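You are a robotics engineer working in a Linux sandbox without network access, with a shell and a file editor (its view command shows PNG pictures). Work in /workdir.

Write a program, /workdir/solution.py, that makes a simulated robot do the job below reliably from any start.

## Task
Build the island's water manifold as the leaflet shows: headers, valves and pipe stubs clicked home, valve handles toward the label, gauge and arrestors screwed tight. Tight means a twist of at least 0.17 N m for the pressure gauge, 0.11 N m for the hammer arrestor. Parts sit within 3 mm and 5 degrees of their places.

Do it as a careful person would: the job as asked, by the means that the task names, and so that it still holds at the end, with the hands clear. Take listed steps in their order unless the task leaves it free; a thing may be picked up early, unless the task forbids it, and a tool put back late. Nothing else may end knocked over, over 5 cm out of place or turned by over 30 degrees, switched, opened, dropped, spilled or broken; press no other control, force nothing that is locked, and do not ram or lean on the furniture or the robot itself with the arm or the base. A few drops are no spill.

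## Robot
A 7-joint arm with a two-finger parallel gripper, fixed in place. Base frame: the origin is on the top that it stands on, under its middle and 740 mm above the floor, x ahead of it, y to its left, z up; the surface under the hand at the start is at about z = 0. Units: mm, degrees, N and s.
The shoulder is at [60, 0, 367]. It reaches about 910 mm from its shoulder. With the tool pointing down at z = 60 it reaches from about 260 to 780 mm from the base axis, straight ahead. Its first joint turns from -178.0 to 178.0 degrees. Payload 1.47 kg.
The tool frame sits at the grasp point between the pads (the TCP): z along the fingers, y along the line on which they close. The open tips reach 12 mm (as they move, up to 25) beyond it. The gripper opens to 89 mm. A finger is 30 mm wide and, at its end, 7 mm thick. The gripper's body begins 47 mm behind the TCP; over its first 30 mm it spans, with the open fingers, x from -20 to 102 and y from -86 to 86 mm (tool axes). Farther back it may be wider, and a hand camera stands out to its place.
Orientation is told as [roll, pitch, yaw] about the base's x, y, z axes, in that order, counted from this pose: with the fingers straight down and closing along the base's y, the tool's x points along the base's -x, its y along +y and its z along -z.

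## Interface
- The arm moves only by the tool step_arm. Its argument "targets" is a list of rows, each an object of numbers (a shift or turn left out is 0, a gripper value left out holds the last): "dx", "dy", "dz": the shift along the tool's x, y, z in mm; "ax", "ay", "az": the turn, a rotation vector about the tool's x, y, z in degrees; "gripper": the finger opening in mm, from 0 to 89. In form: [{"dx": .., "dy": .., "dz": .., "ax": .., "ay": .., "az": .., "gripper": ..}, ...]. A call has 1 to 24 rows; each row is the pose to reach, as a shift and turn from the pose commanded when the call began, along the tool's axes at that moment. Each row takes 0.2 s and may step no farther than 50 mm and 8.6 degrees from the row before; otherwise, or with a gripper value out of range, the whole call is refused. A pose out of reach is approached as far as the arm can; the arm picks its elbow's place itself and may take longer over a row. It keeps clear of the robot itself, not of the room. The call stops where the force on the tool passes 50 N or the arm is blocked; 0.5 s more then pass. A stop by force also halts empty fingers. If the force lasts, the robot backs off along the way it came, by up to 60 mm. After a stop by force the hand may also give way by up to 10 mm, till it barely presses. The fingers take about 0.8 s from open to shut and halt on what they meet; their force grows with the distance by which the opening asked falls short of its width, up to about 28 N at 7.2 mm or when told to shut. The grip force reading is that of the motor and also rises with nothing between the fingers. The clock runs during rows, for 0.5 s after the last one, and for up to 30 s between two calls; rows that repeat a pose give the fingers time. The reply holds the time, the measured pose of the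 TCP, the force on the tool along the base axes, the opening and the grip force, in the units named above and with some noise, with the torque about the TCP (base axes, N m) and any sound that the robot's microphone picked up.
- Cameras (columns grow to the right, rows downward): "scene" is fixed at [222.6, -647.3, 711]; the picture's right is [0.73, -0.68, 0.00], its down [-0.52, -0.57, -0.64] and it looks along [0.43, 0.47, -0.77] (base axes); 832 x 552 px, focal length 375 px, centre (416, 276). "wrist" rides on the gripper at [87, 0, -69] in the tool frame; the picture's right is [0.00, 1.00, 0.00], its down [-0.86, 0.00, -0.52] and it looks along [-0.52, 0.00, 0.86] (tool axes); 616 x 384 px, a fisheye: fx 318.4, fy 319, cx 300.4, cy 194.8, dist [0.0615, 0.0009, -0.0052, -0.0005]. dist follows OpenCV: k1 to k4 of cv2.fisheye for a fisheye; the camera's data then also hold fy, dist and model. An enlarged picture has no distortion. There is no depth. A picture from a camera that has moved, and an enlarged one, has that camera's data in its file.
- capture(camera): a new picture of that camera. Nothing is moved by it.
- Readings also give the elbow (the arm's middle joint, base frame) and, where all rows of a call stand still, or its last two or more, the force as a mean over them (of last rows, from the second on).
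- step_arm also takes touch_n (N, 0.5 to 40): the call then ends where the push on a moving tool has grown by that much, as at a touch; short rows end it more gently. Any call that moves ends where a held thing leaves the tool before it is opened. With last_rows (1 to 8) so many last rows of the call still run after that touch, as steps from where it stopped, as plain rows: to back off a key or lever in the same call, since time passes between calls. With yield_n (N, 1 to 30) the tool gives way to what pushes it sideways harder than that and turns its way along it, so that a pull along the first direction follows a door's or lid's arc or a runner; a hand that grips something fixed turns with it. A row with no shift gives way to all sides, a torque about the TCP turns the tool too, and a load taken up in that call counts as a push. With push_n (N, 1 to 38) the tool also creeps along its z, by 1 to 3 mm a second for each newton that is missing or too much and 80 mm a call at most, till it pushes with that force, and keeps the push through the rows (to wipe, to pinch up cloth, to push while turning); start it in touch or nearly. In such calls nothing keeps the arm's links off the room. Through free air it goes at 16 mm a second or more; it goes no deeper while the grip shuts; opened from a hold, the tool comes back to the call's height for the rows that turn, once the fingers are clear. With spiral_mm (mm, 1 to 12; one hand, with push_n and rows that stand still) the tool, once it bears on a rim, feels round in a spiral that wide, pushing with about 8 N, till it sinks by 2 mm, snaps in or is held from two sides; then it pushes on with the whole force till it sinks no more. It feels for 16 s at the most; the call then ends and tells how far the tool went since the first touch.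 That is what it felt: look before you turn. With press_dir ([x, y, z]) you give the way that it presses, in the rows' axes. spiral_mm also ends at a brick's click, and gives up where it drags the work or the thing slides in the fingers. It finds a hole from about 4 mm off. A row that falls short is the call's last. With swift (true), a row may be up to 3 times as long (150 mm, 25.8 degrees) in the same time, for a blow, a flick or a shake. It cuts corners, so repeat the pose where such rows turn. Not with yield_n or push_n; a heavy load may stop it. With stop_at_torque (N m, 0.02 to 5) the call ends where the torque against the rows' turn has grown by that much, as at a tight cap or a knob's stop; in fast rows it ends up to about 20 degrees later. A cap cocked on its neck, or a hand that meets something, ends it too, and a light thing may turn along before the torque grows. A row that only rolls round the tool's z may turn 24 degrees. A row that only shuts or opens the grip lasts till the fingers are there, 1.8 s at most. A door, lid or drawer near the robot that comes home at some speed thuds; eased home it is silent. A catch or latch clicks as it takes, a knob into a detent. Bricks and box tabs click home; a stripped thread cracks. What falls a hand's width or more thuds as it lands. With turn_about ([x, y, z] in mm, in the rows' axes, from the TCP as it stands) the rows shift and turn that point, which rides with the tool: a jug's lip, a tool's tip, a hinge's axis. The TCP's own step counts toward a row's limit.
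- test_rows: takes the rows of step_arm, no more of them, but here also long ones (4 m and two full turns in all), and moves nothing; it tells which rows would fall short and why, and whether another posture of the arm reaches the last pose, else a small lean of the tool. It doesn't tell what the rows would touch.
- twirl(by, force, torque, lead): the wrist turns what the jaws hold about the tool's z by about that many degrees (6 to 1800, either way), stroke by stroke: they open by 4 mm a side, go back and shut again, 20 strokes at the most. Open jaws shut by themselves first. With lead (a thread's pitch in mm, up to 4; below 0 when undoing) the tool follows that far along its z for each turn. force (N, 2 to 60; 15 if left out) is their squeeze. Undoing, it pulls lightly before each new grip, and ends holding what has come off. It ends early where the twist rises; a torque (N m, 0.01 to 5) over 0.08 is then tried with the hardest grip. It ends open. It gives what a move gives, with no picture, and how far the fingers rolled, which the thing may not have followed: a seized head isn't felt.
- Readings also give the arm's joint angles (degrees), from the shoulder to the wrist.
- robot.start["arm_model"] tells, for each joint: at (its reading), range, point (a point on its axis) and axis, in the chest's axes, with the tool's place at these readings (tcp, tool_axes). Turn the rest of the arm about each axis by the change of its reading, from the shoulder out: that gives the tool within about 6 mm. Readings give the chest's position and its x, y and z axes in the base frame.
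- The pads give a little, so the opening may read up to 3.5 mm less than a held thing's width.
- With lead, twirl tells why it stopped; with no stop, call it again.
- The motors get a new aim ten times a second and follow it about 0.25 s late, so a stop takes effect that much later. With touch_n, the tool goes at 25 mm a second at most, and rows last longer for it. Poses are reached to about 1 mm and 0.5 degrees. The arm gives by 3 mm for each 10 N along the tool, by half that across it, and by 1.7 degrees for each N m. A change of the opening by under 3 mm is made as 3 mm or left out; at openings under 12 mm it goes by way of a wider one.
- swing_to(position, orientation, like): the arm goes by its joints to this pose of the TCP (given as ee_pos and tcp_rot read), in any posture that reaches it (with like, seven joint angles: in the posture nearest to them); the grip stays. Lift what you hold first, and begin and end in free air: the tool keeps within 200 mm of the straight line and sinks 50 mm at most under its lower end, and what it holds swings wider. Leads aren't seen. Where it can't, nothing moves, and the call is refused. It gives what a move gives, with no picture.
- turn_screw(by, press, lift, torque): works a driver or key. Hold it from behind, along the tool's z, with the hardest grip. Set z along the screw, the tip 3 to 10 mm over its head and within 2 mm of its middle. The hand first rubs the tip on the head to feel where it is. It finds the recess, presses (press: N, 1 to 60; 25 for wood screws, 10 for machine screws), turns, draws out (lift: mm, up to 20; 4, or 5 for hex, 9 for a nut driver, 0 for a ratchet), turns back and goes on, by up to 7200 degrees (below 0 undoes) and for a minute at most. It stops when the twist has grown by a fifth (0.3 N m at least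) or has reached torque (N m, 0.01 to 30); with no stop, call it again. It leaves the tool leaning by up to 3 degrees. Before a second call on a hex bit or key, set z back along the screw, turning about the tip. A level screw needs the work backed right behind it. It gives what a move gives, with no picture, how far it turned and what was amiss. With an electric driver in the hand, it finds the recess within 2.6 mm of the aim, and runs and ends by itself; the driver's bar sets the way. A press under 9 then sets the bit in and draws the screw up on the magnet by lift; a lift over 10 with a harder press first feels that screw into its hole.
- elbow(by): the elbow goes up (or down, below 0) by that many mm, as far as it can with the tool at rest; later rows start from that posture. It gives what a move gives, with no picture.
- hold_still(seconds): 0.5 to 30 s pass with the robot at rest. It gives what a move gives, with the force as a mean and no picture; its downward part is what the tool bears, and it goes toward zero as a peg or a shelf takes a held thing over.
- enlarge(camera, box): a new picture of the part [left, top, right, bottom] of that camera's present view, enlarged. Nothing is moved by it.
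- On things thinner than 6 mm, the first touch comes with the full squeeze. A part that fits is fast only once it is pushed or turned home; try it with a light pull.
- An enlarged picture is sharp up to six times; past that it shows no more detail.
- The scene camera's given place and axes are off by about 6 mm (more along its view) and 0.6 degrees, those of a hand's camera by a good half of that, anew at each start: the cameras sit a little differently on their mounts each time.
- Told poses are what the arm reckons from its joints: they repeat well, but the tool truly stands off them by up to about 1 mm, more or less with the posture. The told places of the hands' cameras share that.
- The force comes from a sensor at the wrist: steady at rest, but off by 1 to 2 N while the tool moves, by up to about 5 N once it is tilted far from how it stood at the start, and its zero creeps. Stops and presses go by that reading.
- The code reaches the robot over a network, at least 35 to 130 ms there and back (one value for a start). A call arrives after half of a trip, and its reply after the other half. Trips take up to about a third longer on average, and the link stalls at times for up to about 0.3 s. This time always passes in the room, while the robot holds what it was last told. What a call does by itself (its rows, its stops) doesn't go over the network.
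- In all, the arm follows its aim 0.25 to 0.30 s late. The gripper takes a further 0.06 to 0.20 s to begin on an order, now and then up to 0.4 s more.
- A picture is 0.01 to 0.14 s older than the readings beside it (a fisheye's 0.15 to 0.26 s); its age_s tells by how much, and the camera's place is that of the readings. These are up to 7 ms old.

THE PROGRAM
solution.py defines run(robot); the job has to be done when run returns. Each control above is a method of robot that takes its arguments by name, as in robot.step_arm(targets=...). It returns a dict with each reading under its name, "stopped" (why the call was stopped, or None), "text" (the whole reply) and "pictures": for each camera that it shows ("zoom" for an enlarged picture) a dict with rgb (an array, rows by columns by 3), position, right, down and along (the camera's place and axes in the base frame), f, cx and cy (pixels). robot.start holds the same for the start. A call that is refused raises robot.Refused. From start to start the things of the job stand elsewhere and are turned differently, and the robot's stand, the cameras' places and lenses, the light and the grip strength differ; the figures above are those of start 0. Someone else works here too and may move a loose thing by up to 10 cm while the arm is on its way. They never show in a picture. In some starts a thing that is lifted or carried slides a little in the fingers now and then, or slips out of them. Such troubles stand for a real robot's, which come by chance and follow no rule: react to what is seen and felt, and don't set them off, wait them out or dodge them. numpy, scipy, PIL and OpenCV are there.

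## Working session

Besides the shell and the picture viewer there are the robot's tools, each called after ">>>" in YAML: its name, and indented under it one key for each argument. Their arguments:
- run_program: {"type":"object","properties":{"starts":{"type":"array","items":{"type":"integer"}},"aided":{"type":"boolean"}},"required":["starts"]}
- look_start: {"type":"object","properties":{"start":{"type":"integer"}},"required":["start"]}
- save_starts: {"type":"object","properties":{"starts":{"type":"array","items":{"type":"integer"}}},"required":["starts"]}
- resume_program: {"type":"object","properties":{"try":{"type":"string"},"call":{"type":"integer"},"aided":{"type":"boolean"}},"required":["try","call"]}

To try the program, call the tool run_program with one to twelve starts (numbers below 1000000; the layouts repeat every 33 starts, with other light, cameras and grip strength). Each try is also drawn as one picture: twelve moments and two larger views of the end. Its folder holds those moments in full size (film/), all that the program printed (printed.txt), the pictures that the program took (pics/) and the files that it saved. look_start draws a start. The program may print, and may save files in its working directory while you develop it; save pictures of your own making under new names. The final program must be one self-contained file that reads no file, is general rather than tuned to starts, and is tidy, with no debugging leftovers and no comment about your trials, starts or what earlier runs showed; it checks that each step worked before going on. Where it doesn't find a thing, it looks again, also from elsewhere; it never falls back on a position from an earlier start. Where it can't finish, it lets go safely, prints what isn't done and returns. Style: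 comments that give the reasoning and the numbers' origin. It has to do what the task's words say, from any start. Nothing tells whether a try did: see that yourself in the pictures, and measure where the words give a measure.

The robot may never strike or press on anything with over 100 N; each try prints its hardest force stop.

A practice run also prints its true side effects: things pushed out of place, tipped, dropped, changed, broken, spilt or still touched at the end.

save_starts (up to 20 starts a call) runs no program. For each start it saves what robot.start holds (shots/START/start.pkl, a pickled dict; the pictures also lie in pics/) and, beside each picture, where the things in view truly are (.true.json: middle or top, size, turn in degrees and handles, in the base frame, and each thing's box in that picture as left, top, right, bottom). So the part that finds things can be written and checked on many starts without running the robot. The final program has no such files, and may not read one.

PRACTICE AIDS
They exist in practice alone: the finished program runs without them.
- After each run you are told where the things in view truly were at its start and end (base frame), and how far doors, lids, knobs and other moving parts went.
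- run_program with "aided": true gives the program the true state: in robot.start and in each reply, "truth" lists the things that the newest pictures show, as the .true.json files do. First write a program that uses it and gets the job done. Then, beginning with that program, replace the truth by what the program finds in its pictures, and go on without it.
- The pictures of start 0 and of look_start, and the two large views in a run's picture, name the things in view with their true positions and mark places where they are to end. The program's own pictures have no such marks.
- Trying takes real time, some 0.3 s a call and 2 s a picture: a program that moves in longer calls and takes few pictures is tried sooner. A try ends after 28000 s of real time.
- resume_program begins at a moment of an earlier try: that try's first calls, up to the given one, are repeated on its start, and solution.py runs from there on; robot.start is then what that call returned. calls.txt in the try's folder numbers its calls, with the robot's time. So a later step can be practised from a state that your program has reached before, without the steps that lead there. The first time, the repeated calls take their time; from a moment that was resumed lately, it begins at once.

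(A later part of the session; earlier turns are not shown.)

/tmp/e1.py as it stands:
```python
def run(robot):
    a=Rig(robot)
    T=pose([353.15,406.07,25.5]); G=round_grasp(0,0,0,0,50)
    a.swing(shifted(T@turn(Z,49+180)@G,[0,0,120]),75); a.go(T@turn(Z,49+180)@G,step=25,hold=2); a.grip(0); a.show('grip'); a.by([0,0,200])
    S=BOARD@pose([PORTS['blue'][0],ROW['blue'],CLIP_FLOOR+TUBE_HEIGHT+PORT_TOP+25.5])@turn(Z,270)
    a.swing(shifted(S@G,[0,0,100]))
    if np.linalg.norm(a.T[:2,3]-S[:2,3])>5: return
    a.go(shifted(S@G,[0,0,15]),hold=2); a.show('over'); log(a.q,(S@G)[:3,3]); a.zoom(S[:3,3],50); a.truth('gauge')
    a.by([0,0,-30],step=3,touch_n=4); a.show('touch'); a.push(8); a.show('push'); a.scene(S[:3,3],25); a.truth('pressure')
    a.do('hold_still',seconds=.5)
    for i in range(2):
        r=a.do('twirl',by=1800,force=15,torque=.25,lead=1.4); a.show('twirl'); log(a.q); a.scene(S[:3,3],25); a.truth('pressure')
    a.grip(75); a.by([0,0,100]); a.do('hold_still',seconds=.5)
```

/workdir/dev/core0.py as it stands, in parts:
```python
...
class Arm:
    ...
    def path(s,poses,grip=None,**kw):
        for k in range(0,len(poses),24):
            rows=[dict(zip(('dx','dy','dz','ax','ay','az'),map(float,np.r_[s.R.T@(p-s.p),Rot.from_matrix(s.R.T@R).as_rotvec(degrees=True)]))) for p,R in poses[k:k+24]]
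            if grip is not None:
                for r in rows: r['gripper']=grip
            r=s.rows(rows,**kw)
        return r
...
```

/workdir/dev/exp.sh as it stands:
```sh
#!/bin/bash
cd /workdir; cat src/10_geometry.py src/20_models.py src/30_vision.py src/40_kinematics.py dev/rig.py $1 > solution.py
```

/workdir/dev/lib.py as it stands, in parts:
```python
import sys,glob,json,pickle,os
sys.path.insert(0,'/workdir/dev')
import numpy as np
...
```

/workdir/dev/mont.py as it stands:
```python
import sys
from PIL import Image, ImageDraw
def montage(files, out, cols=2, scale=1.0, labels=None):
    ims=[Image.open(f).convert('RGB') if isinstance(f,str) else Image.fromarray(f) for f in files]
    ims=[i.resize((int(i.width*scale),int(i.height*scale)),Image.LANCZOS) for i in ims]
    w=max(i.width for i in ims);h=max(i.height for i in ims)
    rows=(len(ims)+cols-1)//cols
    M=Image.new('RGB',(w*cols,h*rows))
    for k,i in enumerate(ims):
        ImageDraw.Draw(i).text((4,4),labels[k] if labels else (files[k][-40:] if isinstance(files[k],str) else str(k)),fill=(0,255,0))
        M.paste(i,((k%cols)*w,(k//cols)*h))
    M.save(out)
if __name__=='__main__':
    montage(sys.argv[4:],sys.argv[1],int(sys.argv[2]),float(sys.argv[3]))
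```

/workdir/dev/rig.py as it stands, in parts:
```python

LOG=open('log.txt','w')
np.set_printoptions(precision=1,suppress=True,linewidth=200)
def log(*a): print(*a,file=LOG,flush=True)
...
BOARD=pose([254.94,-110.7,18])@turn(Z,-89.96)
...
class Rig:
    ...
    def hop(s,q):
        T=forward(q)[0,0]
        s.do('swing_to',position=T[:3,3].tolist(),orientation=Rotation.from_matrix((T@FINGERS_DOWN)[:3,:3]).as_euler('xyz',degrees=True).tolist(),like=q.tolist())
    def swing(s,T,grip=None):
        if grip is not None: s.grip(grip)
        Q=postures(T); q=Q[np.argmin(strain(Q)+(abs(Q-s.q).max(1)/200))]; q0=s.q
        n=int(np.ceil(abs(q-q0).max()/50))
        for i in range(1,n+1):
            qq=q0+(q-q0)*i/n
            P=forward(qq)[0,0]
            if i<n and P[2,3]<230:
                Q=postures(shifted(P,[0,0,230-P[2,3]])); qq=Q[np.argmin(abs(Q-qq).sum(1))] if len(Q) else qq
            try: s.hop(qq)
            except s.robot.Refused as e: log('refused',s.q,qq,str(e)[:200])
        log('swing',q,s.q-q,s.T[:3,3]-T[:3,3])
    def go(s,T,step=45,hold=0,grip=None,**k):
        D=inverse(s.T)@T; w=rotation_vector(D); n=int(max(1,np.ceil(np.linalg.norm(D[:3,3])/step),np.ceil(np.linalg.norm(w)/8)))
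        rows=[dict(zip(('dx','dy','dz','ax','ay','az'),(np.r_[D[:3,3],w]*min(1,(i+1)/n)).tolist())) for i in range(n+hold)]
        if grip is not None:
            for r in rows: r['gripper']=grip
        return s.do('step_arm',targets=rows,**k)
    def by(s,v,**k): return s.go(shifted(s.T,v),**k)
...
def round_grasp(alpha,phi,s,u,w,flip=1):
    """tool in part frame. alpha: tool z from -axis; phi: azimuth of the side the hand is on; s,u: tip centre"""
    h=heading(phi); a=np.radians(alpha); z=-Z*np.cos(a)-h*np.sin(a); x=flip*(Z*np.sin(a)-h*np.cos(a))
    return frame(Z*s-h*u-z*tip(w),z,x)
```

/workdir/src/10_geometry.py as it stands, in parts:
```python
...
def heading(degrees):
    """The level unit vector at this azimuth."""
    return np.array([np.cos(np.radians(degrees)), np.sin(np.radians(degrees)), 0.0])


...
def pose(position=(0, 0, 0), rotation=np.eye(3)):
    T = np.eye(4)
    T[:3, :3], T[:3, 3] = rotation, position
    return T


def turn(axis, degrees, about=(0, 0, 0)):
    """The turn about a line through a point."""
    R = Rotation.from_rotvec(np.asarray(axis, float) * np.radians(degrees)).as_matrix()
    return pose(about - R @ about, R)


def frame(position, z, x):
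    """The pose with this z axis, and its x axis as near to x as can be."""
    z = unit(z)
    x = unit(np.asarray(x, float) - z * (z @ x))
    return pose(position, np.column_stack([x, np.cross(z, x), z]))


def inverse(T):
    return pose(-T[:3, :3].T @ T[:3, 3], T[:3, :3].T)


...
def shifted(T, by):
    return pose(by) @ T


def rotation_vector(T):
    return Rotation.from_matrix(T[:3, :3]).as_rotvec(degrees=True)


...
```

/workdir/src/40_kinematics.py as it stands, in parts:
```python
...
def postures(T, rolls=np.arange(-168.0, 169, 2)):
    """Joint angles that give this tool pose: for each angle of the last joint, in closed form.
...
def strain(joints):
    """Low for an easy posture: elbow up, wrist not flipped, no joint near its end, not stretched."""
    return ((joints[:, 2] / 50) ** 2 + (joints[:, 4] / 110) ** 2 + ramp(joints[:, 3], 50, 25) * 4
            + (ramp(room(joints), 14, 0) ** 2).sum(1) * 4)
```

```bash
cd /workdir/runs; for d in $(ls -d * | tail -2); do echo $d; cut -c1-520 $d/log.txt; done; sed -n 52,58p 011_start0/calls.txt
```

```text
013_start0
100   20    0    0    1    0    0    2    0    1    0
100    0    7    1    1    3    2    0    2    0    1
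100  -20    5    1    1    6    3    5    1    0    5
100  -40    3    4    0    2    5    0    0    0    0
100  -60    4    1    2    2    3    1    0    0    1
014_start0
100   20    0    0    1    1    1    1    2    1    0
100    0    7    1    1    4    1    1    1    1    1
100  -20    4    1    1    6    1    2    1    0    1
100  -40    4    3    1    4    4    0    0    1    1
100  -60    5    0    1    4    2    3    1    1    1
52 78.0 s step_arm
53 79.6 s step_arm
54 82.0 s swing_to
55 84.2 s swing_to
56 87.1 s step_arm
57 89.1 s step_arm
58 90.7 s step_arm
```

```bash
cd /workdir; cat > /tmp/e2.py <<'E'
def run(robot):
    a=Rig(robot); rng=np.random.default_rng(0); np.set_printoptions(precision=0)
    def t(q):
        try: a.hop(q); return '%d'%abs(a.q-q).max()
        except robot.Refused as e: return '.'
    def line(q,step=45):
        q0=a.q.copy(); n=int(np.ceil(abs(q-q0).max()/step)); return ' '.join(t(q0+(q-q0)*i/n) for i in range(1,n+1))
    for y,tilt in ((0,0),(0,0),(12,0),(60,0),(-60,0),(-100,0),(140,0),(-140,0),(-200,0),(0,45),(0,-45),(100,45),(100,-45),(-100,45),(-100,-45),(200,45),(-200,45)):
        T=pose([215,y,230])@turn(X,tilt)@frame((0,0,0),-Z,heading(rng.choice([90,270] if tilt else [90,180,270])))
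        Q=postures(T)
        if not len(Q): log(y,tilt,'none'); continue
        q=Q[np.argmin(strain(Q)+rng.random(len(Q))*.3)]
        up=a.q.copy(); up[1]=-15; up[3]=110; mid=q.copy(); mid[1]=-15; mid[3]=110
        r=[line(up),line(mid),line(q)]
        log(y,tilt,q,r,a.q-q,a.T[:3,3]-T[:3,3])
        if np.linalg.norm(a.T[:3,3]-T[:3,3])>3: a.go(T); log('   stepped',a.q,a.T[:3,3]-T[:3,3])
        a.by([0,0,-100],step=20); log('   down',a.q,a.T[:3,3]-T[:3,3]); a.by([0,0,100],step=20); log('   up  ',a.q)
E
dev/exp.sh /tmp/e2.py
```

```text
(no output)
```

>>> resume_program:
  try: "011_start0"
  call: 55
  aided: true

```text
start 0: the program ran to its end; ended at 428 s after 199 calls; force stops 0; side effects: none; picture: runs/015_start0/film.png
truly, at the start (base frame, mm): cold header middle [355.0, 150.0, 31.0], turned -2.0 degrees; hot header middle [281.0, 221.0, 31.0], turned -4.0 degrees; hammer arrestor middle [294.0, 121.0, 12.0], turned -80.0 degrees; hammer arrestor middle [464.0, 254.0, 13.0], turned -53.0 degrees; pressure gauge middle [353.0, 407.0, 26.0], turned -11.0 degrees; blue valve middle [415.0, -298.0, 13.0], turned 64.0 degrees; blue valve middle [280.0, -329.0, 13.0], turned -110.0 degrees; blue valve middle [412.0, -233.0, 13.0], turned 144.0 degrees; red valve middle [543.0, -411.0, 13.0], turned -157.0 degrees; red valve middle [396.0, -110.0, 13.0], turned -5.0 degrees; blue pipe stub middle [118.0, -429.0, 48.0], turned -102.0 degrees; blue pipe stub middle [216.0, -450.0, 48.0], turned -102.0 degrees; blue pipe stub middle [314.0, -471.0, 48.0], turned -102.0 degrees; red pipe stub middle [167.0, -439.0, 48.0], turned -102.0 degrees; red pipe stub middle [265.0, -460.0, 48.0], turned -102.0 degrees; gauge holder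 middle [310.0, 315.0, 12.0], turned -90.0 degrees
truly, at the end (base frame, mm): cold header middle [215.0, -104.0, 52.0], turned -90.0 degrees; hot header middle [315.0, -140.0, 52.0], turned -90.0 degrees; hammer arrestor middle [294.0, 121.0, 12.0], turned -80.0 degrees; hammer arrestor middle [464.0, 254.0, 13.0], turned -53.0 degrees; pressure gauge middle [353.0, 407.0, 26.0], turned -11.0 degrees; blue valve middle [415.0, -298.0, 13.0], turned 64.0 degrees; blue valve middle [280.0, -329.0, 13.0], turned -110.0 degrees; blue valve middle [412.0, -233.0, 13.0], turned 144.0 degrees; red valve middle [543.0, -411.0, 13.0], turned -157.0 degrees; red valve middle [396.0, -110.0, 13.0], turned -5.0 degrees; blue pipe stub middle [118.0, -429.0, 48.0], turned -102.0 degrees; blue pipe stub middle [216.0, -450.0, 48.0], turned -102.0 degrees; blue pipe stub middle [314.0, -471.0, 48.0], turned -102.0 degrees; red pipe stub middle [167.0, -439.0, 48.0], turned -102.0 degrees; red pipe stub middle [265.0, -460.0, 48.0], turned -102.0 degrees; pipe holder middle [216.0, -450.0, 15.0], turned -102.0 degrees
```

```bash
cd /workdir/runs; for d in $(ls -d * | tail -1); do echo $d; cut -c1-520 $d/log.txt; done
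```

```text
015_start0
0 0 [ -46.  -31.   32.  159. -159.  -50. -122.] ['2', '0 0 2 1', '3 1'] [ 1. -0. -1.  0. -0.  0.  1.] [-0.  0.  0.]
   down [ -48.  -17.   38.  163. -160.  -32. -118.] [ -0.   1. -68.]
   up   [ -43.  -34.   28.  156. -162.  -57. -120.]
0 0 [ 42. -29. -29. 158. 162. -49.  28.] ['0 0', '1 1 1 4 2 2 2 2', '1 .'] [ -3.   8.   2. -24.   1.   0.  -2.] [149.   9.  98.]
   stepped [ 39. -28. -27. 156. 163. -50.  27.] [16.  1. 12.]
   down [ 94. -67. -57. 165. 126. -75.  82.] [ 16.   1. -10.]
   up   [ 93. -66. -51. 162. 131. -78.  80.]
12 0 [ -45.  -32.   34.  159. -158.  -51.   60.] ['4 3', '3 1 0 1 1 1 0', '0 0'] [ 1.  0. -1.  0. -0.  0.  0.] [ 0. -0.  0.]
   down [ -56.   -9.   52.  163. -163.  -24.   70.] [   1.    0. -100.]
   up   [ -46.  -32.   34.  159. -157.  -51.   60.]
60 0 [ 76. -31. -39. 157. 155. -51. 148.] ['1 3', '1 1 1 0 2 3 4', '5 4'] [-4.  1.  3. -0.  2.  1. -3.] [-1.  0.  0.]
   down [ 83.  -5. -58. 160. 169. -23. 126.] [   0.    0. -100.]
   up   [ 71. -30. -36. 157. 158. -50. 144.]
-60 0 [ -74.  -30.   37.  157. -157.  -50.   34.] ['0 1', '1 0 0 1 3 2 2 0', '2 0'] [ 1.  0. -0. -0. -0.  0.  0.] [ 0. -0.  0.]
   down [ -87.   -7.   59.  161. -164.  -23.   48.] [  -1.    0. -100.]
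   up   [ -73.  -30.   37.  157. -157.  -50.   34.]
-100 0 [ -79.  -23.   35.  153. -162.  -48.  -58.] ['0 1', '1 3 4', '0'] [ 0.  0. -0.  0. -0. -0.  0.] [-0.  0. -0.]
   down [-117.   -2.   82.  157. -175.  -24.  -39.] [ -0.   0. -99.]
   up   [ -90.  -27.   43.  154. -156.  -50.  -66.]
140 0 [ 98. -20. -46. 149. 161. -47. 158.] ['0', '2 2 1 0 1 0 4 1', '4'] [-5.  2.  4. -0.  2.  1. -3.] [0. 0. 0.]
   down [ 158.   -9. -109.  153.  160.  -26.  157.] [   0.    0. -100.]
   up   [102. -21. -48. 149. 159. -48. 160.]
-140 0 [ -98.  -20.   46.  149. -161.  -47. -158.] ['2', '3 2 1 0 1 2 3 3', '5'] [ 6.  1. -4.  0. -2.  1.  3.] [-1.  0. -1.]
   down [-162.   -8.  114.  152. -163.  -25. -154.] [  -1.    0. -100.]
   up   [-102.  -22.   48.  149. -158.  -48. -161.]
-200 0 [ 39. -32. -72. 143. 142. -55.  84.] ['2', '3 1 0 0 1 2 1', '1'] [-1.  2.  1.  0.  1.  1. -2.] [-1.  1.  0.]
   down [  65.  -26. -103.  148.  132.  -36.   92.] [   0.    1. -100.]
   up   [ 37. -29. -72. 142. 145. -53.  80.]
0 45 [ -67.    9.   15.  151. -152.  -61. -164.] ['0', '0 2 1 0 2 2 0', '3'] [ 4. -0. -4.  0.  1.  0. -1.] [-0.  1. -0.]
   down [ -66.   32.   11.  148. -152.  -43. -172.] [  -1.    1. -101.]
   up   [ -65.    9.   13.  152. -152.  -61. -165.]
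0 -45 [ 77.  10. -26. 151. 154. -60. 162.] ['3', '1 1 0 0 1 0 3 4', '2'] [-2. -0.  2. -0. -0. -0.  0.] [ 0.  0. -0.]
   down [ 73.  33. -19. 147. 157. -42. 166.] [   0.    0. -101.]
   up   [ 74.   9. -22. 151. 153. -60. 163.]
100 45 [ -17.   -1.  -19.  165. -136.  -55.   16.] ['4', '0 0 1 0 3 2 1', '0 1'] [ 1. -0. -1.  0. -0.  0.  0.] [-1.  1.  0.]
   down [ -24.   28.  -17.  166. -115.  -45.  -22.] [   0.    0. -100.]
   up   [ -15.   -1.  -20.  165. -136.  -55.   16.]
100 -45 [ 57. -15.   3. 154. -20.  82. 160.] ['0 1', '3 2 1 3', '2'] [-3. -0.  3.  0.  0. -0. -0.] [-0. -0. -0.]
   down [ 52.   4.   6. 156. -26.  62. 169.] [  -0.   -0. -100.]
   up   [ 52. -15.   8. 154. -20.  82. 159.]
-100 45 [ -57.  -15.   -3.  154.   20.   82. -160.] ['4', '1 0 0 0 0 1 1 3', '3'] [ 3. -0. -3.  0. -1. -0.  1.] [-0. -0. -0.]
   down [ -51.    5.   -7.  156.   26.   62. -169.] [  -0.   -0. -100.]
   up   [ -52.  -15.   -8.  154.   20.   82. -159.]
-100 -45 [ 17.  -1.  19. 165. 136. -55. 164.] ['3', '1 2 0 0 1 0 3 2', '2 4'] [-4. -0.  5.  0. -0. -0.  0.] [-1. -1.  0.]
   down [ 69.  32. -26. 161. 140. -29. 174.] [   0.    0. -101.]
   up   [ 77.  -1. -41. 165. 136. -56. 165.]
200 45 [ -11.   -7.    4.  171. -111.  -49. -160.] ['3 3', '3 0 0 1 1 1 1 2', '2 5'] [ 5. -0. -5.  0.  0.  1. -0.] [-1.  1. -0.]
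   down [ 106.  -50. -127.  164. -143.   -4. -152.] [  -0.    0. -100.]
   up   [  71.  -24.  -76.  167. -133.  -31. -137.]
-200 45 [-99.   2.  31. 136.  15.  85.  16.] ['1 1', '2 0 1 3', '7'] [ 7.  0. -7. -0.  0.  0. -0.] [ 0. -1.  0.]
   down [-92.  18.  25. 138.  10.  67.  17.] [   0.   -0. -100.]
   up   [-92.   2.  25. 136.  15.  85.  16.]
```

```bash
cd /workdir
python3 - <<'E'
s=open('dev/rig.py').read()
i=s.index("        n=int(np.ceil(abs(q-q0).max()/50))"); j=s.index("        log('swing',q")
s=s[:i]+"""        def line(q):
            q0=s.q.copy(); n=int(np.ceil(abs(q-q0).max()/45))
            for i in range(1,n+1):
                try: s.hop(q0+(q-q0)*i/n)
                except s.robot.Refused as e: log('refused',s.q,q0+(q-q0)*i/n)
        if abs(q-q0).max()>35:
            for v in (q0.copy(),q.copy()): v[1]=min(v[1],-15); v[3]=110; line(v)
        line(q)
        if np.linalg.norm(s.T[:3,3]-T[:3,3])>5: s.go(T)
        assert np.linalg.norm(s.T[:3,3]-T[:3,3])<5
"""+s[j:]
open('dev/rig.py','w').write(s)
E
sed -i 's/@turn(Z,270)/@turn(Z,float(-90+180))/' /tmp/e1.py; python3 - <<'E'
import sys; sys.path.insert(0,'/workdir/dev')
from lib import *
exec(open('/workdir/dev/rig.py').read().replace("open('log.txt','w')","sys.stdout"))
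print(BOARD@turn(Z,90)@round_grasp(0,0,0,0,50)); print(BOARD@turn(Z,270)@round_grasp(0,0,0,0,50))
E
```

```text
[[  -1.    -0.     0.   254.9]
 [  -0.     1.     0.  -110.7]
 [   0.     0.    -1.    40.6]
 [   0.     0.     0.     1. ]]
[[   1.     0.     0.   254.9]
 [   0.    -1.     0.  -110.7]
 [   0.     0.    -1.    40.6]
 [   0.     0.     0.     1. ]]
```

```bash
cd /workdir; sed -i 's/@turn(Z,float(-90+180))/@turn(Z,270)/' /tmp/e1.py; dev/exp.sh /tmp/e1.py
```

```text
(no output)
```

>>> resume_program:
  try: "009_start0"
  call: 52
  aided: true

```text
start 0: the program ran to its end; ended at 139 s after 30 calls; force stops 0; side effects: none; picture: runs/016_start0/film.png
truly, at the start (base frame, mm): cold header middle [355.0, 150.0, 31.0], turned -2.0 degrees; hot header middle [281.0, 221.0, 31.0], turned -4.0 degrees; hammer arrestor middle [294.0, 121.0, 12.0], turned -80.0 degrees; hammer arrestor middle [464.0, 254.0, 13.0], turned -53.0 degrees; pressure gauge middle [353.0, 407.0, 26.0], turned -11.0 degrees; blue valve middle [415.0, -298.0, 13.0], turned 64.0 degrees; blue valve middle [280.0, -329.0, 13.0], turned -110.0 degrees; blue valve middle [412.0, -233.0, 13.0], turned 144.0 degrees; red valve middle [543.0, -411.0, 13.0], turned -157.0 degrees; red valve middle [396.0, -110.0, 13.0], turned -5.0 degrees; blue pipe stub middle [118.0, -429.0, 48.0], turned -102.0 degrees; blue pipe stub middle [216.0, -450.0, 48.0], turned -102.0 degrees; blue pipe stub middle [314.0, -471.0, 48.0], turned -102.0 degrees; red pipe stub middle [167.0, -439.0, 48.0], turned -102.0 degrees; red pipe stub middle [265.0, -460.0, 48.0], turned -102.0 degrees; gauge holder middle [310.0, 315.0, 12.0], turned -90.0 degrees
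truly, at the end (base frame, mm): cold header middle [215.0, -104.0, 52.0], turned -90.0 degrees; hot header middle [315.0, -140.0, 52.0], turned -90.0 degrees; hammer arrestor middle [294.0, 121.0, 12.0], turned -80.0 degrees; hammer arrestor middle [464.0, 254.0, 13.0], turned -53.0 degrees; pressure gauge middle [125.0, 48.0, 34.0], turned -50.0 degrees; blue valve middle [415.0, -298.0, 13.0], turned 64.0 degrees; blue valve middle [280.0, -329.0, 13.0], turned -110.0 degrees; blue valve middle [412.0, -233.0, 13.0], turned 144.0 degrees; red valve middle [543.0, -411.0, 13.0], turned -157.0 degrees; red valve middle [396.0, -110.0, 13.0], turned -5.0 degrees; blue pipe stub middle [118.0, -429.0, 48.0], turned -102.0 degrees; blue pipe stub middle [216.0, -450.0, 48.0], turned -102.0 degrees; blue pipe stub middle [314.0, -471.0, 48.0], turned -102.0 degrees; red pipe stub middle [167.0, -439.0, 48.0], turned -102.0 degrees; red pipe stub middle [265.0, -460.0, 48.0], turned -102.0 degrees; manifold leaflet middle [564.0, -126.0, 133.0], turned -90.0 degrees
```

```bash
cd /workdir/runs; for d in $(ls -d * | tail -1); do echo $d; cut -c1-620 $d/log.txt; tail -12 $d/calls.txt; done
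```

```text
016_start0
swing [ 46.5  19.2   7.8 120.9  -4.   40.2   8. ] [-2.6 -0.1  2.7  0.3 -1.3 -0.3  0.9] [ 0.1 -0.3  0.4]
grip {'t': 92.7, 'ee_pos': [352.9, 405.8, 48.6], 'tcp_rot': [-0.1, -0.1, -131.0], 'force': [-0.1, -0.1, 0.3], 'mean force': [-0.07, -0.02, 0.29], 'torque': [0.01, -0.03, 0.0], 'width': 50.0}
refused [ -3.6 -23.7  24.6 110.3 -77.4   1.5  75.5] [ -26.5  -28.    30.9  110.  -116.5  -23.9  111.1]
refused [ -3.6 -23.7  24.6 110.3 -77.4   1.5  75.5] [ -49.6  -32.3   37.3  110.  -154.7  -49.3  146. ]
refused [ -3.6 -23.7  24.6 110.3 -77.4   1.5  75.5] [ -26.6  -28.    30.9  135.3 -116.1  -23.9  110.8]
refused [ -3.6 -23.7  24.6 110.3 -77.4   1.5  75.5] [ -49.6  -32.3   37.3  160.2 -154.7  -49.3  146. ]
swing [ -49.6  -32.3   37.3  160.2 -154.7  -49.3  146. ] [  75.   -47.5  -64.2   20.9  127.7  128.  -120.1] [ 1.2  0.5 -0.3]
over {'t': 105.7, 'ee_pos': [216.5, 12.4, 175.9], 'tcp_rot': [0.2, 0.0, 179.9], 'force': [0.0, 0.2, -0.5], 'torque': [-0.03, -0.01, -0.01], 'width': 50.0, 'out of reach, approached as far as the arm can': 'row 2 (row 2: joint 2, 4 at its end (1 is at the shoulder); short by 40.0 mm and 0.0 degrees)'}
[  52.5 -115.4  -72.2  181.1  -71.8  115.2   53.7] [214.5  12.3 120.1]
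   T pressure gauge [218.0, 12.0, 153.0] -60.0 0 [128.0, 179.0]
touch {'t': 107.2, 'ee_pos': [218.4, 12.4, 168.4], 'tcp_rot': [0.1, -0.3, 179.8], 'force': [-0.3, 0.2, -0.6], 'torque': [-0.03, -0.05, 0.0], 'width': 50.0, 'out of reach, approached as far as the arm can': 'row 4 (row 4: joint 2, 4 at its end (1 is at the shoulder); short by 5.0 mm and 0.0 degrees)'}
push {'t': 108.4, 'ee_pos': [219.7, 12.6, 162.9], 'tcp_rot': [-0.2, -0.7, 179.9], 'force': [-0.2, 0.2, -0.4], 'mean force': [0.05, 0.26, -0.67], 'torque': [-0.03, -0.03, 0.0], 'width': 50.0, 'out of reach, approached as far as the arm can': 'row 3 (row 3: joint 2, 4 at its end (1 is at the shoulder); short by 0.0 mm and 0.0 degrees)'}
   T pressure gauge [221.0, 13.0, 140.0] -60.0 1 [114.0, 166.0]
twirl {'stopped': 'the grip shut on nothing', 't': 132.4, 'ee_pos': [223.8, 9.7, 160.3], 'tcp_rot': [0.6, 0.3, 54.8], 'force': [0.0, 0.3, 0.3], 'mean force': [-0.05, 0.3, 0.15], 'torque': [-0.05, 0.0, 0.0], 'width': 0.0, 'fingers rolled': 100.0, 'strokes': 2}
[  48.6 -106.6  -77.3  181.1  -76.5  106.7  175.1]
   T pressure gauge [125.0, 48.0, 34.0] -50.0 148 [-6.0, 75.0]
twirl {'stopped': 'the jaws are shut, and hold nothing', 't': 134.6, 'ee_pos': [223.8, 9.7, 160.3], 'tcp_rot': [0.6, 0.3, 54.8], 'force': [0.1, 0.3, 0.1], 'mean force': [0.0, 0.35, 0.14], 'torque': [-0.04, 0.0, -0.01], 'width': 0.0, 'fingers rolled': 0.0, 'strokes': 0}
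[  48.8 -107.3  -77.6  181.   -76.8  107.4  175.2]
   T pressure gauge [125.0, 48.0, 34.0] -50.0 148 [-6.0, 75.0]
67 105.7 s enlarge
68 107.2 s step_arm
69 108.4 s step_arm
70 108.5 s enlarge
71 109.5 s hold_still
72 132.4 s twirl
73 132.4 s enlarge
74 134.6 s twirl
75 134.7 s enlarge
76 136.3 s step_arm
77 137.5 s step_arm
78 138.6 s hold_still
```

```bash
cd /workdir; cat > /tmp/e2.py <<'E'
def run(robot):
    a=Rig(robot); np.set_printoptions(precision=0)
    def t(q):
        try: a.hop(q); return '%d'%abs(a.q-q).max()
        except robot.Refused as e: return '.'
    def line(q,step=45):
        q=np.array(q,float)
        q0=a.q.copy(); n=int(np.ceil(abs(q-q0).max()/step)); return ' '.join(t(q0+(q-q0)*i/n) for i in range(1,n+1))
    def axiswise(q):
        r=[]
        for js in ([1,3],[0,2,5,6],[4]):
            v=a.q.copy(); v[js]=np.array(q)[js]
            if abs(v-a.q).max()>3: r.append(line(v))
        return r
    home=[-3.6,-23.7,24.6,110.3,-77.4,1.5,75.5]; goal=np.array([-26.5,-28,30.9,110,-116.5,-23.9,111.1])
    def probe(q,tag):
        r=axiswise(home); log(tag,r,a.q,'->',q,t(np.array(q,float)))
    probe(goal,'same')
    probe(goal-[0,0,0,0,0,0,72],'j7 co')
    probe(goal+[23,0,0,0,0,0,0],'no j1')
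    probe(goal+[0,13,-26,0,0,0,0],'j2 j3 as grid')
    probe([0,-15,5,110,-120,-20,100],'grid point')
    log('axiswise',axiswise(home),axiswise(goal),a.q)
    log('back',t(np.array(home)))
E
dev/exp.sh /tmp/e2.py
```

```text
(no output)
```

>>> resume_program:
  try: "011_start0"
  call: 55

```text
start 0: the program ran to its end; ended at 131 s after 29 calls; force stops 0; side effects: none; picture: runs/017_start0/film.png
truly, at the start (base frame, mm): cold header middle [355.0, 150.0, 31.0], turned -2.0 degrees; hot header middle [281.0, 221.0, 31.0], turned -4.0 degrees; hammer arrestor middle [294.0, 121.0, 12.0], turned -80.0 degrees; hammer arrestor middle [464.0, 254.0, 13.0], turned -53.0 degrees; pressure gauge middle [353.0, 407.0, 26.0], turned -11.0 degrees; blue valve middle [415.0, -298.0, 13.0], turned 64.0 degrees; blue valve middle [280.0, -329.0, 13.0], turned -110.0 degrees; blue valve middle [412.0, -233.0, 13.0], turned 144.0 degrees; red valve middle [543.0, -411.0, 13.0], turned -157.0 degrees; red valve middle [396.0, -110.0, 13.0], turned -5.0 degrees; blue pipe stub middle [118.0, -429.0, 48.0], turned -102.0 degrees; blue pipe stub middle [216.0, -450.0, 48.0], turned -102.0 degrees; blue pipe stub middle [314.0, -471.0, 48.0], turned -102.0 degrees; red pipe stub middle [167.0, -439.0, 48.0], turned -102.0 degrees; red pipe stub middle [265.0, -460.0, 48.0], turned -102.0 degrees; gauge holder middle [310.0, 315.0, 12.0], turned -90.0 degrees
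truly, at the end (base frame, mm): cold header middle [215.0, -104.0, 52.0], turned -90.0 degrees; hot header middle [315.0, -140.0, 52.0], turned -90.0 degrees; hammer arrestor middle [294.0, 121.0, 12.0], turned -80.0 degrees; hammer arrestor middle [464.0, 254.0, 13.0], turned -53.0 degrees; pressure gauge middle [353.0, 407.0, 26.0], turned -11.0 degrees; blue valve middle [415.0, -298.0, 13.0], turned 64.0 degrees; blue valve middle [280.0, -329.0, 13.0], turned -110.0 degrees; blue valve middle [412.0, -233.0, 13.0], turned 144.0 degrees; red valve middle [543.0, -411.0, 13.0], turned -157.0 degrees; red valve middle [396.0, -110.0, 13.0], turned -5.0 degrees; blue pipe stub middle [118.0, -429.0, 48.0], turned -102.0 degrees; blue pipe stub middle [216.0, -450.0, 48.0], turned -102.0 degrees; blue pipe stub middle [314.0, -471.0, 48.0], turned -102.0 degrees; red pipe stub middle [167.0, -439.0, 48.0], turned -102.0 degrees; red pipe stub middle [265.0, -460.0, 48.0], turned -102.0 degrees
```

>>> resume_program:
  try: "011_start0"
  call: 60

```text
start 0: the program ran to its end; ended at 100 s after 10 calls; force stops 0; side effects: water gauge is still touched; picture: runs/018_start0/film.png
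truly, at the start (base frame, mm): cold header middle [355.0, 150.0, 31.0], turned -2.0 degrees; hot header middle [281.0, 221.0, 31.0], turned -4.0 degrees; hammer arrestor middle [294.0, 121.0, 12.0], turned -80.0 degrees; hammer arrestor middle [464.0, 254.0, 13.0], turned -53.0 degrees; pressure gauge middle [353.0, 407.0, 26.0], turned -11.0 degrees; blue valve middle [415.0, -298.0, 13.0], turned 64.0 degrees; blue valve middle [280.0, -329.0, 13.0], turned -110.0 degrees; blue valve middle [412.0, -233.0, 13.0], turned 144.0 degrees; red valve middle [543.0, -411.0, 13.0], turned -157.0 degrees; red valve middle [396.0, -110.0, 13.0], turned -5.0 degrees; blue pipe stub middle [118.0, -429.0, 48.0], turned -102.0 degrees; blue pipe stub middle [216.0, -450.0, 48.0], turned -102.0 degrees; blue pipe stub middle [314.0, -471.0, 48.0], turned -102.0 degrees; red pipe stub middle [167.0, -439.0, 48.0], turned -102.0 degrees; red pipe stub middle [265.0, -460.0, 48.0], turned -102.0 degrees; gauge holder middle [310.0, 315.0, 12.0], turned -90.0 degrees
truly, at the end (base frame, mm): cold header middle [215.0, -104.0, 52.0], turned -90.0 degrees; hot header middle [315.0, -140.0, 52.0], turned -90.0 degrees; hammer arrestor middle [294.0, 121.0, 12.0], turned -80.0 degrees; hammer arrestor middle [464.0, 254.0, 13.0], turned -53.0 degrees; pressure gauge middle [536.0, 253.0, 648.0], turned -56.0 degrees; blue valve middle [415.0, -298.0, 13.0], turned 64.0 degrees; blue valve middle [280.0, -329.0, 13.0], turned -110.0 degrees; blue valve middle [412.0, -233.0, 13.0], turned 144.0 degrees; red valve middle [543.0, -411.0, 13.0], turned -157.0 degrees; red valve middle [396.0, -110.0, 13.0], turned -5.0 degrees; blue pipe stub middle [118.0, -429.0, 48.0], turned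 -102.0 degrees; blue pipe stub middle [216.0, -450.0, 48.0], turned -102.0 degrees; blue pipe stub middle [314.0, -471.0, 48.0], turned -102.0 degrees; red pipe stub middle [167.0, -439.0, 48.0], turned -102.0 degrees; red pipe stub middle [265.0, -460.0, 48.0], turned -102.0 degrees
```

```bash
cd /workdir/runs; for d in $(ls -d * | tail -2); do echo $d; cut -c1-620 $d/log.txt; done
```

```text
017_start0
same ['2', '0 3', '5 1'] [ -6. -24.  27. 111. -76.   1.  71.] -> [ -26.  -28.   31.  110. -116.  -24.  111.] 0
j7 co ['1', '0', '0'] [ -4. -24.  24. 111. -77.   1.  74.] -> [ -26.  -28.   31.  110. -116.  -24.   39.] 0
no j1 ['0', '1', '1'] [ -2. -24.  24. 110. -78.   2.  77.] -> [  -4.  -28.   31.  110. -116.  -24.  111.] 1
j2 j3 as grid ['1', '0', '0'] [ -4. -24.  24. 111. -77.   1.  74.] -> [ -26.  -15.    5.  110. -116.  -24.  111.] 1
grid point ['1', '0', '2'] [ -1. -23.  23. 110. -79.   3.  76.] -> [0, -15, 5, 110, -120, -20, 100] 1
axiswise ['1', '1', '2'] ['0', '5', '3'] [ -19.  -26.   27.  110. -120.  -21.  112.]
back 1
018_start0
same ['1'] [ -3. -24.  24. 110. -76.   1.  74.] -> [ -26.  -28.   31.  110. -116.  -24.  111.] .
j7 co [] [ -3. -24.  24. 110. -76.   1.  74.] -> [ -26.  -28.   31.  110. -116.  -24.   39.] .
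no j1 [] [ -3. -24.  24. 110. -76.   1.  74.] -> [  -4.  -28.   31.  110. -116.  -24.  111.] .
j2 j3 as grid [] [ -3. -24.  24. 110. -76.   1.  74.] -> [ -26.  -15.    5.  110. -116.  -24.  111.] .
grid point [] [ -3. -24.  24. 110. -76.   1.  74.] -> [0, -15, 5, 110, -120, -20, 100] .
axiswise [] ['0', '4', '2'] [ -21.  -26.   28.  110. -119.  -21.  110.]
back .
```

```bash
cd /workdir
python3 - <<'E'
s=open('dev/rig.py').read()
s=s.replace("""                try: s.hop(q0+(q-q0)*i/n)
                except s.robot.Refused as e: log('refused',s.q,q0+(q-q0)*i/n)
""","""                s.hops(q0+(q-q0)*i/n)
""").replace("    def swing(s,T,grip=None):","""    def hops(s,q,depth=0):
        try: s.hop(q)
        except s.robot.Refused:
            log('refused',depth,s.q,q)
            if depth>2: raise
            s.hops((s.q+q)/2,depth+1); s.hops(q,depth+1)
    def swing(s,T,grip=None):""")
open('dev/rig.py','w').write(s)
E
sed -i "s/    a.do('hold_still',seconds=.5)$/    a.do('hold_still',seconds=.5); assert a.T[2,3]<(S@G)[2,3]+2/" /tmp/e1.py; dev/exp.sh /tmp/e1.py
```

```text
(no output)
```

>>> resume_program:
  try: "009_start0"
  call: 52
  aided: true

```text
start 0: the program crashed; ended at 109 s after 24 calls; force stops 0; side effects: water gauge is still touched; picture: runs/019_start0/film.png
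truly, at the start (base frame, mm): cold header middle [355.0, 150.0, 31.0], turned -2.0 degrees; hot header middle [281.0, 221.0, 31.0], turned -4.0 degrees; hammer arrestor middle [294.0, 121.0, 12.0], turned -80.0 degrees; hammer arrestor middle [464.0, 254.0, 13.0], turned -53.0 degrees; pressure gauge middle [353.0, 407.0, 26.0], turned -11.0 degrees; blue valve middle [415.0, -298.0, 13.0], turned 64.0 degrees; blue valve middle [280.0, -329.0, 13.0], turned -110.0 degrees; blue valve middle [412.0, -233.0, 13.0], turned 144.0 degrees; red valve middle [543.0, -411.0, 13.0], turned -157.0 degrees; red valve middle [396.0, -110.0, 13.0], turned -5.0 degrees; blue pipe stub middle [118.0, -429.0, 48.0], turned -102.0 degrees; blue pipe stub middle [216.0, -450.0, 48.0], turned -102.0 degrees; blue pipe stub middle [314.0, -471.0, 48.0], turned -102.0 degrees; red pipe stub middle [167.0, -439.0, 48.0], turned -102.0 degrees; red pipe stub middle [265.0, -460.0, 48.0], turned -102.0 degrees; gauge holder middle [310.0, 315.0, 12.0], turned -90.0 degrees
truly, at the end (base frame, mm): cold header middle [215.0, -104.0, 52.0], turned -90.0 degrees; hot header middle [315.0, -140.0, 52.0], turned -90.0 degrees; hammer arrestor middle [294.0, 121.0, 12.0], turned -80.0 degrees; hammer arrestor middle [464.0, 254.0, 13.0], turned -53.0 degrees; pressure gauge middle [240.0, 10.0, 209.0], turned -59.0 degrees; blue valve middle [415.0, -298.0, 13.0], turned 64.0 degrees; blue valve middle [280.0, -329.0, 13.0], turned -110.0 degrees; blue valve middle [412.0, -233.0, 13.0], turned 144.0 degrees; red valve middle [543.0, -411.0, 13.0], turned -157.0 degrees; red valve middle [396.0, -110.0, 13.0], turned -5.0 degrees; blue pipe stub middle [118.0, -429.0, 48.0], turned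 -102.0 degrees; blue pipe stub middle [216.0, -450.0, 48.0], turned -102.0 degrees; blue pipe stub middle [314.0, -471.0, 48.0], turned -102.0 degrees; red pipe stub middle [167.0, -439.0, 48.0], turned -102.0 degrees; red pipe stub middle [265.0, -460.0, 48.0], turned -102.0 degrees; manifold leaflet middle [564.0, -126.0, 133.0], turned -90.0 degrees
_matrix((T@FINGERS_DOWN)[:3,:3]).as_euler('xyz',degrees=True).tolist(),like=q.tolist())
    ~~~~^^^^^^^^^^^^^^^^^^^^^^^^^^^^^^^^^^^^^^^^^^^^^^^^^^^^^^^^^^^^^^^^^^^^^^^^^^^^^^^^^^^^^^^^^^^^^^^^^^^^^^^^^^^^^^^^^^^^^^^^^^^^^^^^^^^^^^^^^^^^^^^^^^^^^^
  File "solution.py", line 527, in do
    def do(s,name,**k): return s.note(getattr(s.robot,name)(**k))
                                      ~~~~~~~~~~~~~~~~~~~~~^^^^^
           ~~~~~~~~~~~~^^
Refused: it found no way there; nothing moved

During handling of the above exception, another exception occurred:

Traceback (most recent call last):
  File "solution.py", line 580, in run
    a.swing(shifted(S@G,[0,0,100]))
    ~~~~~~~^^^^^^^^^^^^^^^^^^^^^^^^
  File "solution.py", line 548, in swing
    line(q)
    ~~~~^^^
  File "solution.py", line 545, in line
    s.hops(q0+(q-q0)*i/n)
    ~~~~~~^^^^^^^^^^^^^^^
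  File "solution.py", line 538, in hops
    s.hops((s.q+q)/2,depth+1); s.hops(q,depth+1)
                               ~~~~~~^^^^^^^^^^^
  File "solution.py", line 538, in hops
    s.hops((s.q+q)/2,depth+1); s.hops(q,depth+1)
                               ~~~~~~^^^^^^^^^^^
  File "solution.py", line 538, in hops
    s.hops((s.q+q)/2,depth+1); s.hops(q,depth+1)
                               ~~~~~~^^^^^^^^^^^
  File "solution.py", line 534, in hops
    try: s.hop(q)
         ~~~~~^^^
  File "solution.py", line 532, in hop
    s.do('swing_to',position=T[:3,3].tolist(),orientation=Rotation.from_matrix((T@FINGERS_DOWN)[:3,:3]).as_euler('xyz',degrees=True).tolist(),like=q.tolist())
    ~~~~^^^^^^^^^^^^^^^^^^^^^^^^^^^^^^^^^^^^^^^^^^^^^^^^^^^^^^^^^^^^^^^^^^^^^^^^^^^^^^^^^^^^^^^^^^^^^^^^^^^^^^^^^^^^^^^^^^^^^^^^^^^^^^^^^^^^^^^^^^^^^^^^^^^^^^
  File "solution.py", line 527, in do
    def do(s,name,**k): return s.note(getattr(s.robot,name)(**k))
                                      ~~~~~~~~~~~~~~~~~~~~~^^^^^
Refused: it found no way there; nothing moved
```

```bash
cd /workdir/runs; for d in $(ls -d * | tail -1); do echo $d; cut -c1-620 $d/log.txt; tail -12 $d/calls.txt; done
```

```text
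019_start0
swing [ 46.5  19.2   7.8 120.9  -4.   40.2   8. ] [-2.6 -0.1  2.7  0.3 -1.3 -0.3  0.9] [ 0.1 -0.3  0.4]
grip {'t': 92.7, 'ee_pos': [352.9, 405.8, 48.6], 'tcp_rot': [-0.1, -0.1, -131.0], 'force': [-0.1, -0.1, 0.3], 'mean force': [-0.07, -0.02, 0.29], 'torque': [0.01, -0.03, 0.0], 'width': 50.0}
refused 0 [ -3.6 -23.7  24.6 110.3 -77.4   1.5  75.5] [ -26.5  -28.    30.9  110.  -116.5  -23.9  111.1]
refused 0 [ -54.7  -34.9   38.8  136.1 -149.5  -50.7  140.6] [ -49.6  -32.3   37.3  160.2 -154.7  -49.3  146. ]
refused 1 [ -55.2  -35.3   39.5  148.6 -149.7  -50.9  140.4] [ -49.6  -32.3   37.3  160.2 -154.7  -49.3  146. ]
refused 2 [ -54.1  -34.9   39.3  154.8 -150.9  -50.5  141.2] [ -49.6  -32.3   37.3  160.2 -154.7  -49.3  146. ]
refused 3 [ -54.5  -34.7   39.8  157.7 -151.3  -50.6  141.2] [ -49.6  -32.3   37.3  160.2 -154.7  -49.3  146. ]
60 92.7 s step_arm
61 94.3 s step_arm
62 96.4 s swing_to
63 98.8 s swing_to
64 100.4 s swing_to
65 101.6 s swing_to
66 103.0 s swing_to
67 104.5 s swing_to
68 105.8 s swing_to
69 106.9 s swing_to
70 107.9 s swing_to
71 108.8 s swing_to
```

```bash
cd /workdir; cat > /tmp/e2.py <<'E'
import re
def run(robot):
    a=Rig(robot); np.set_printoptions(precision=0)
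    def test(Ts):
        rows=[]
        for T in Ts:
            D=inverse(a.T)@T; rows.append(dict(zip(('dx','dy','dz','ax','ay','az'),np.r_[D[:3,3],rotation_vector(D)].tolist())))
        return robot.test_rows(targets=rows)['text']
    log(a.q,a.T[:3,3])
    log(test([shifted(a.T,[-40,0,0])]))
    a.by([30,-12,-30])
    for h in (0,-45,-90,-135,-180,-225,-270):
        a.go(frame([280,0,200],-Z,heading(h))); log(h,a.q)
        for z in (100,160,220):
            t=test([frame([280,0,z],-Z,heading(h)),frame([160,0,z],-Z,heading(h))]); log('   ',z,t[:150])
E
dev/exp.sh /tmp/e2.py
```

```text
(no output)
```

>>> resume_program:
  try: "019_start0"
  call: 71

```text
start 0: the program ran to its end; ended at 123 s after 30 calls; force stops 0; side effects: water gauge is still touched; picture: runs/020_start0/film.png
truly, at the start (base frame, mm): cold header middle [355.0, 150.0, 31.0], turned -2.0 degrees; hot header middle [281.0, 221.0, 31.0], turned -4.0 degrees; hammer arrestor middle [294.0, 121.0, 12.0], turned -80.0 degrees; hammer arrestor middle [464.0, 254.0, 13.0], turned -53.0 degrees; pressure gauge middle [353.0, 407.0, 26.0], turned -11.0 degrees; blue valve middle [415.0, -298.0, 13.0], turned 64.0 degrees; blue valve middle [280.0, -329.0, 13.0], turned -110.0 degrees; blue valve middle [412.0, -233.0, 13.0], turned 144.0 degrees; red valve middle [543.0, -411.0, 13.0], turned -157.0 degrees; red valve middle [396.0, -110.0, 13.0], turned -5.0 degrees; blue pipe stub middle [118.0, -429.0, 48.0], turned -102.0 degrees; blue pipe stub middle [216.0, -450.0, 48.0], turned -102.0 degrees; blue pipe stub middle [314.0, -471.0, 48.0], turned -102.0 degrees; red pipe stub middle [167.0, -439.0, 48.0], turned -102.0 degrees; red pipe stub middle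 [265.0, -460.0, 48.0], turned -102.0 degrees; gauge holder middle [310.0, 315.0, 12.0], turned -90.0 degrees
truly, at the end (base frame, mm): cold header middle [215.0, -104.0, 52.0], turned -90.0 degrees; hot header middle [315.0, -140.0, 52.0], turned -90.0 degrees; hammer arrestor middle [294.0, 121.0, 12.0], turned -80.0 degrees; hammer arrestor middle [464.0, 254.0, 13.0], turned -53.0 degrees; pressure gauge middle [280.0, 1.0, 177.0], turned 30.0 degrees; blue valve middle [415.0, -298.0, 13.0], turned 64.0 degrees; blue valve middle [280.0, -329.0, 13.0], turned -110.0 degrees; blue valve middle [412.0, -233.0, 13.0], turned 144.0 degrees; red valve middle [543.0, -411.0, 13.0], turned -157.0 degrees; red valve middle [396.0, -110.0, 13.0], turned -5.0 degrees; blue pipe stub middle [118.0, -429.0, 48.0], turned -102.0 degrees; blue pipe stub middle [216.0, -450.0, 48.0], turned -102.0 degrees; blue pipe stub middle [314.0, -471.0, 48.0], turned -102.0 degrees; red pipe stub middle [167.0, -439.0, 48.0], turned -102.0 degrees; red pipe stub middle [265.0, -460.0, 48.0], turned -102.0 degrees; manifold leaflet middle [564.0, -126.0, 133.0], turned -90.0 degrees
```

```bash
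cd /workdir/runs; for d in $(ls -d * | tail -1); do echo $d; cut -c1-620 $d/log.txt; done
```

```text
020_start0
[ -54.  -35.   39.  158. -152.  -50.  141.] [237.  10. 233.]
every row is in reach
0 [ -76.  -19.   64.  149. -154.  -43.  147.]
    100 would fall short: row 2 (row 2: the arm would meet the robot's body; short by 60.0 mm and 0.0 degrees; no clear posture reaches the last pose from her
    160 would fall short: row 2 (row 2: the arm would meet the robot's body; short by 39.0 mm and 0.0 degrees; no clear posture reaches the last pose from her
    220 would fall short: row 2 (row 2: the arm would meet the robot's body; short by 30.0 mm and 0.0 degrees; no clear posture reaches the last pose from her
-45 [ -94.  -44.   70.  154. -128.  -58.  161.]
    100 would fall short: row 2 (row 2: the arm would meet the robot's body; short by 76.0 mm and 0.0 degrees; no clear posture reaches the last pose from her
    160 would fall short: row 2 (row 2: the arm would meet the robot's body; short by 76.0 mm and 0.0 degrees; no clear posture reaches the last pose from her
    220 would fall short: row 2 (row 2: the arm would meet the robot's body; short by 79.0 mm and 0.0 degrees; no clear posture reaches the last pose from her
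-90 [-109.  -88.   71.  159. -108.  -95.  175.]
    100 would fall short: row 1, 2 (row 1: joint 6, 7 at its end (1 is at the shoulder); short by 78.0 mm and 5.0 degrees; no clear posture reaches the last p
    160 would fall short: row 1, 2 (row 1: joint 6, 7 at its end (1 is at the shoulder); short by 30.0 mm and 5.0 degrees; no clear posture reaches the last p
    220 would fall short: row 1, 2 (row 1: joint 6, 7 at its end (1 is at the shoulder); short by 19.0 mm and 5.0 degrees; no clear posture reaches the last p
-135 [-109.  -88.   71.  159. -108.  -95.  176.]
    100 would fall short: row 1, 2 (row 1: joint 6, 7 at its end (1 is at the shoulder); short by 99.0 mm and 50.0 degrees; no clear posture reaches the last 
    160 would fall short: row 1, 2 (row 1: joint 6, 7 at its end (1 is at the shoulder); short by 40.0 mm and 50.0 degrees; no clear posture reaches the last 
    220 would fall short: row 1, 2 (row 1: joint 6, 7 at its end (1 is at the shoulder); short by 20.0 mm and 50.0 degrees; no clear posture reaches the last 
-180 [-109.  -88.   71.  159. -108.  -95.  175.]
    100 would fall short: row 1, 2 (row 1: joint 6, 7 at its end (1 is at the shoulder); short by 99.0 mm and 95.0 degrees; no clear posture reaches the last 
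    160 would fall short: row 1, 2 (row 1: joint 6, 7 at its end (1 is at the shoulder); short by 39.0 mm and 95.0 degrees; no clear posture reaches the last 
    220 would fall short: row 1, 2 (row 1: joint 6, 7 at its end (1 is at the shoulder); short by 21.0 mm and 95.0 degrees; no clear posture reaches the last 
-225 [-109.  -88.   71.  159. -108.  -94.  176.]
    100 would fall short: row 1, 2 (row 1: joint 6, 7 at its end (1 is at the shoulder); short by 99.0 mm and 139.0 degrees; no clear posture reaches the last
    160 would fall short: row 1, 2 (row 1: joint 6, 7 at its end (1 is at the shoulder); short by 40.0 mm and 139.0 degrees; no clear posture reaches the last
    220 would fall short: row 1, 2 (row 1: joint 6, 7 at its end (1 is at the shoulder); short by 21.0 mm and 139.0 degrees; no clear posture reaches the last
-270 [ -88.  -35.   68.  152. -136.  -51.   35.]
    100 would fall short: row 2 (row 2: the arm would meet the robot's body; short by 69.0 mm and 0.0 degrees; no clear posture reaches the last pose from her
    160 would fall short: row 2 (row 2: the arm would meet the robot's body; short by 50.0 mm and 0.0 degrees; no clear posture reaches the last pose from her
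    220 would fall short: row 2 (row 2: the arm would meet the robot's body; short by 40.0 mm and 0.0 degrees; no clear posture reaches the last pose from her
```

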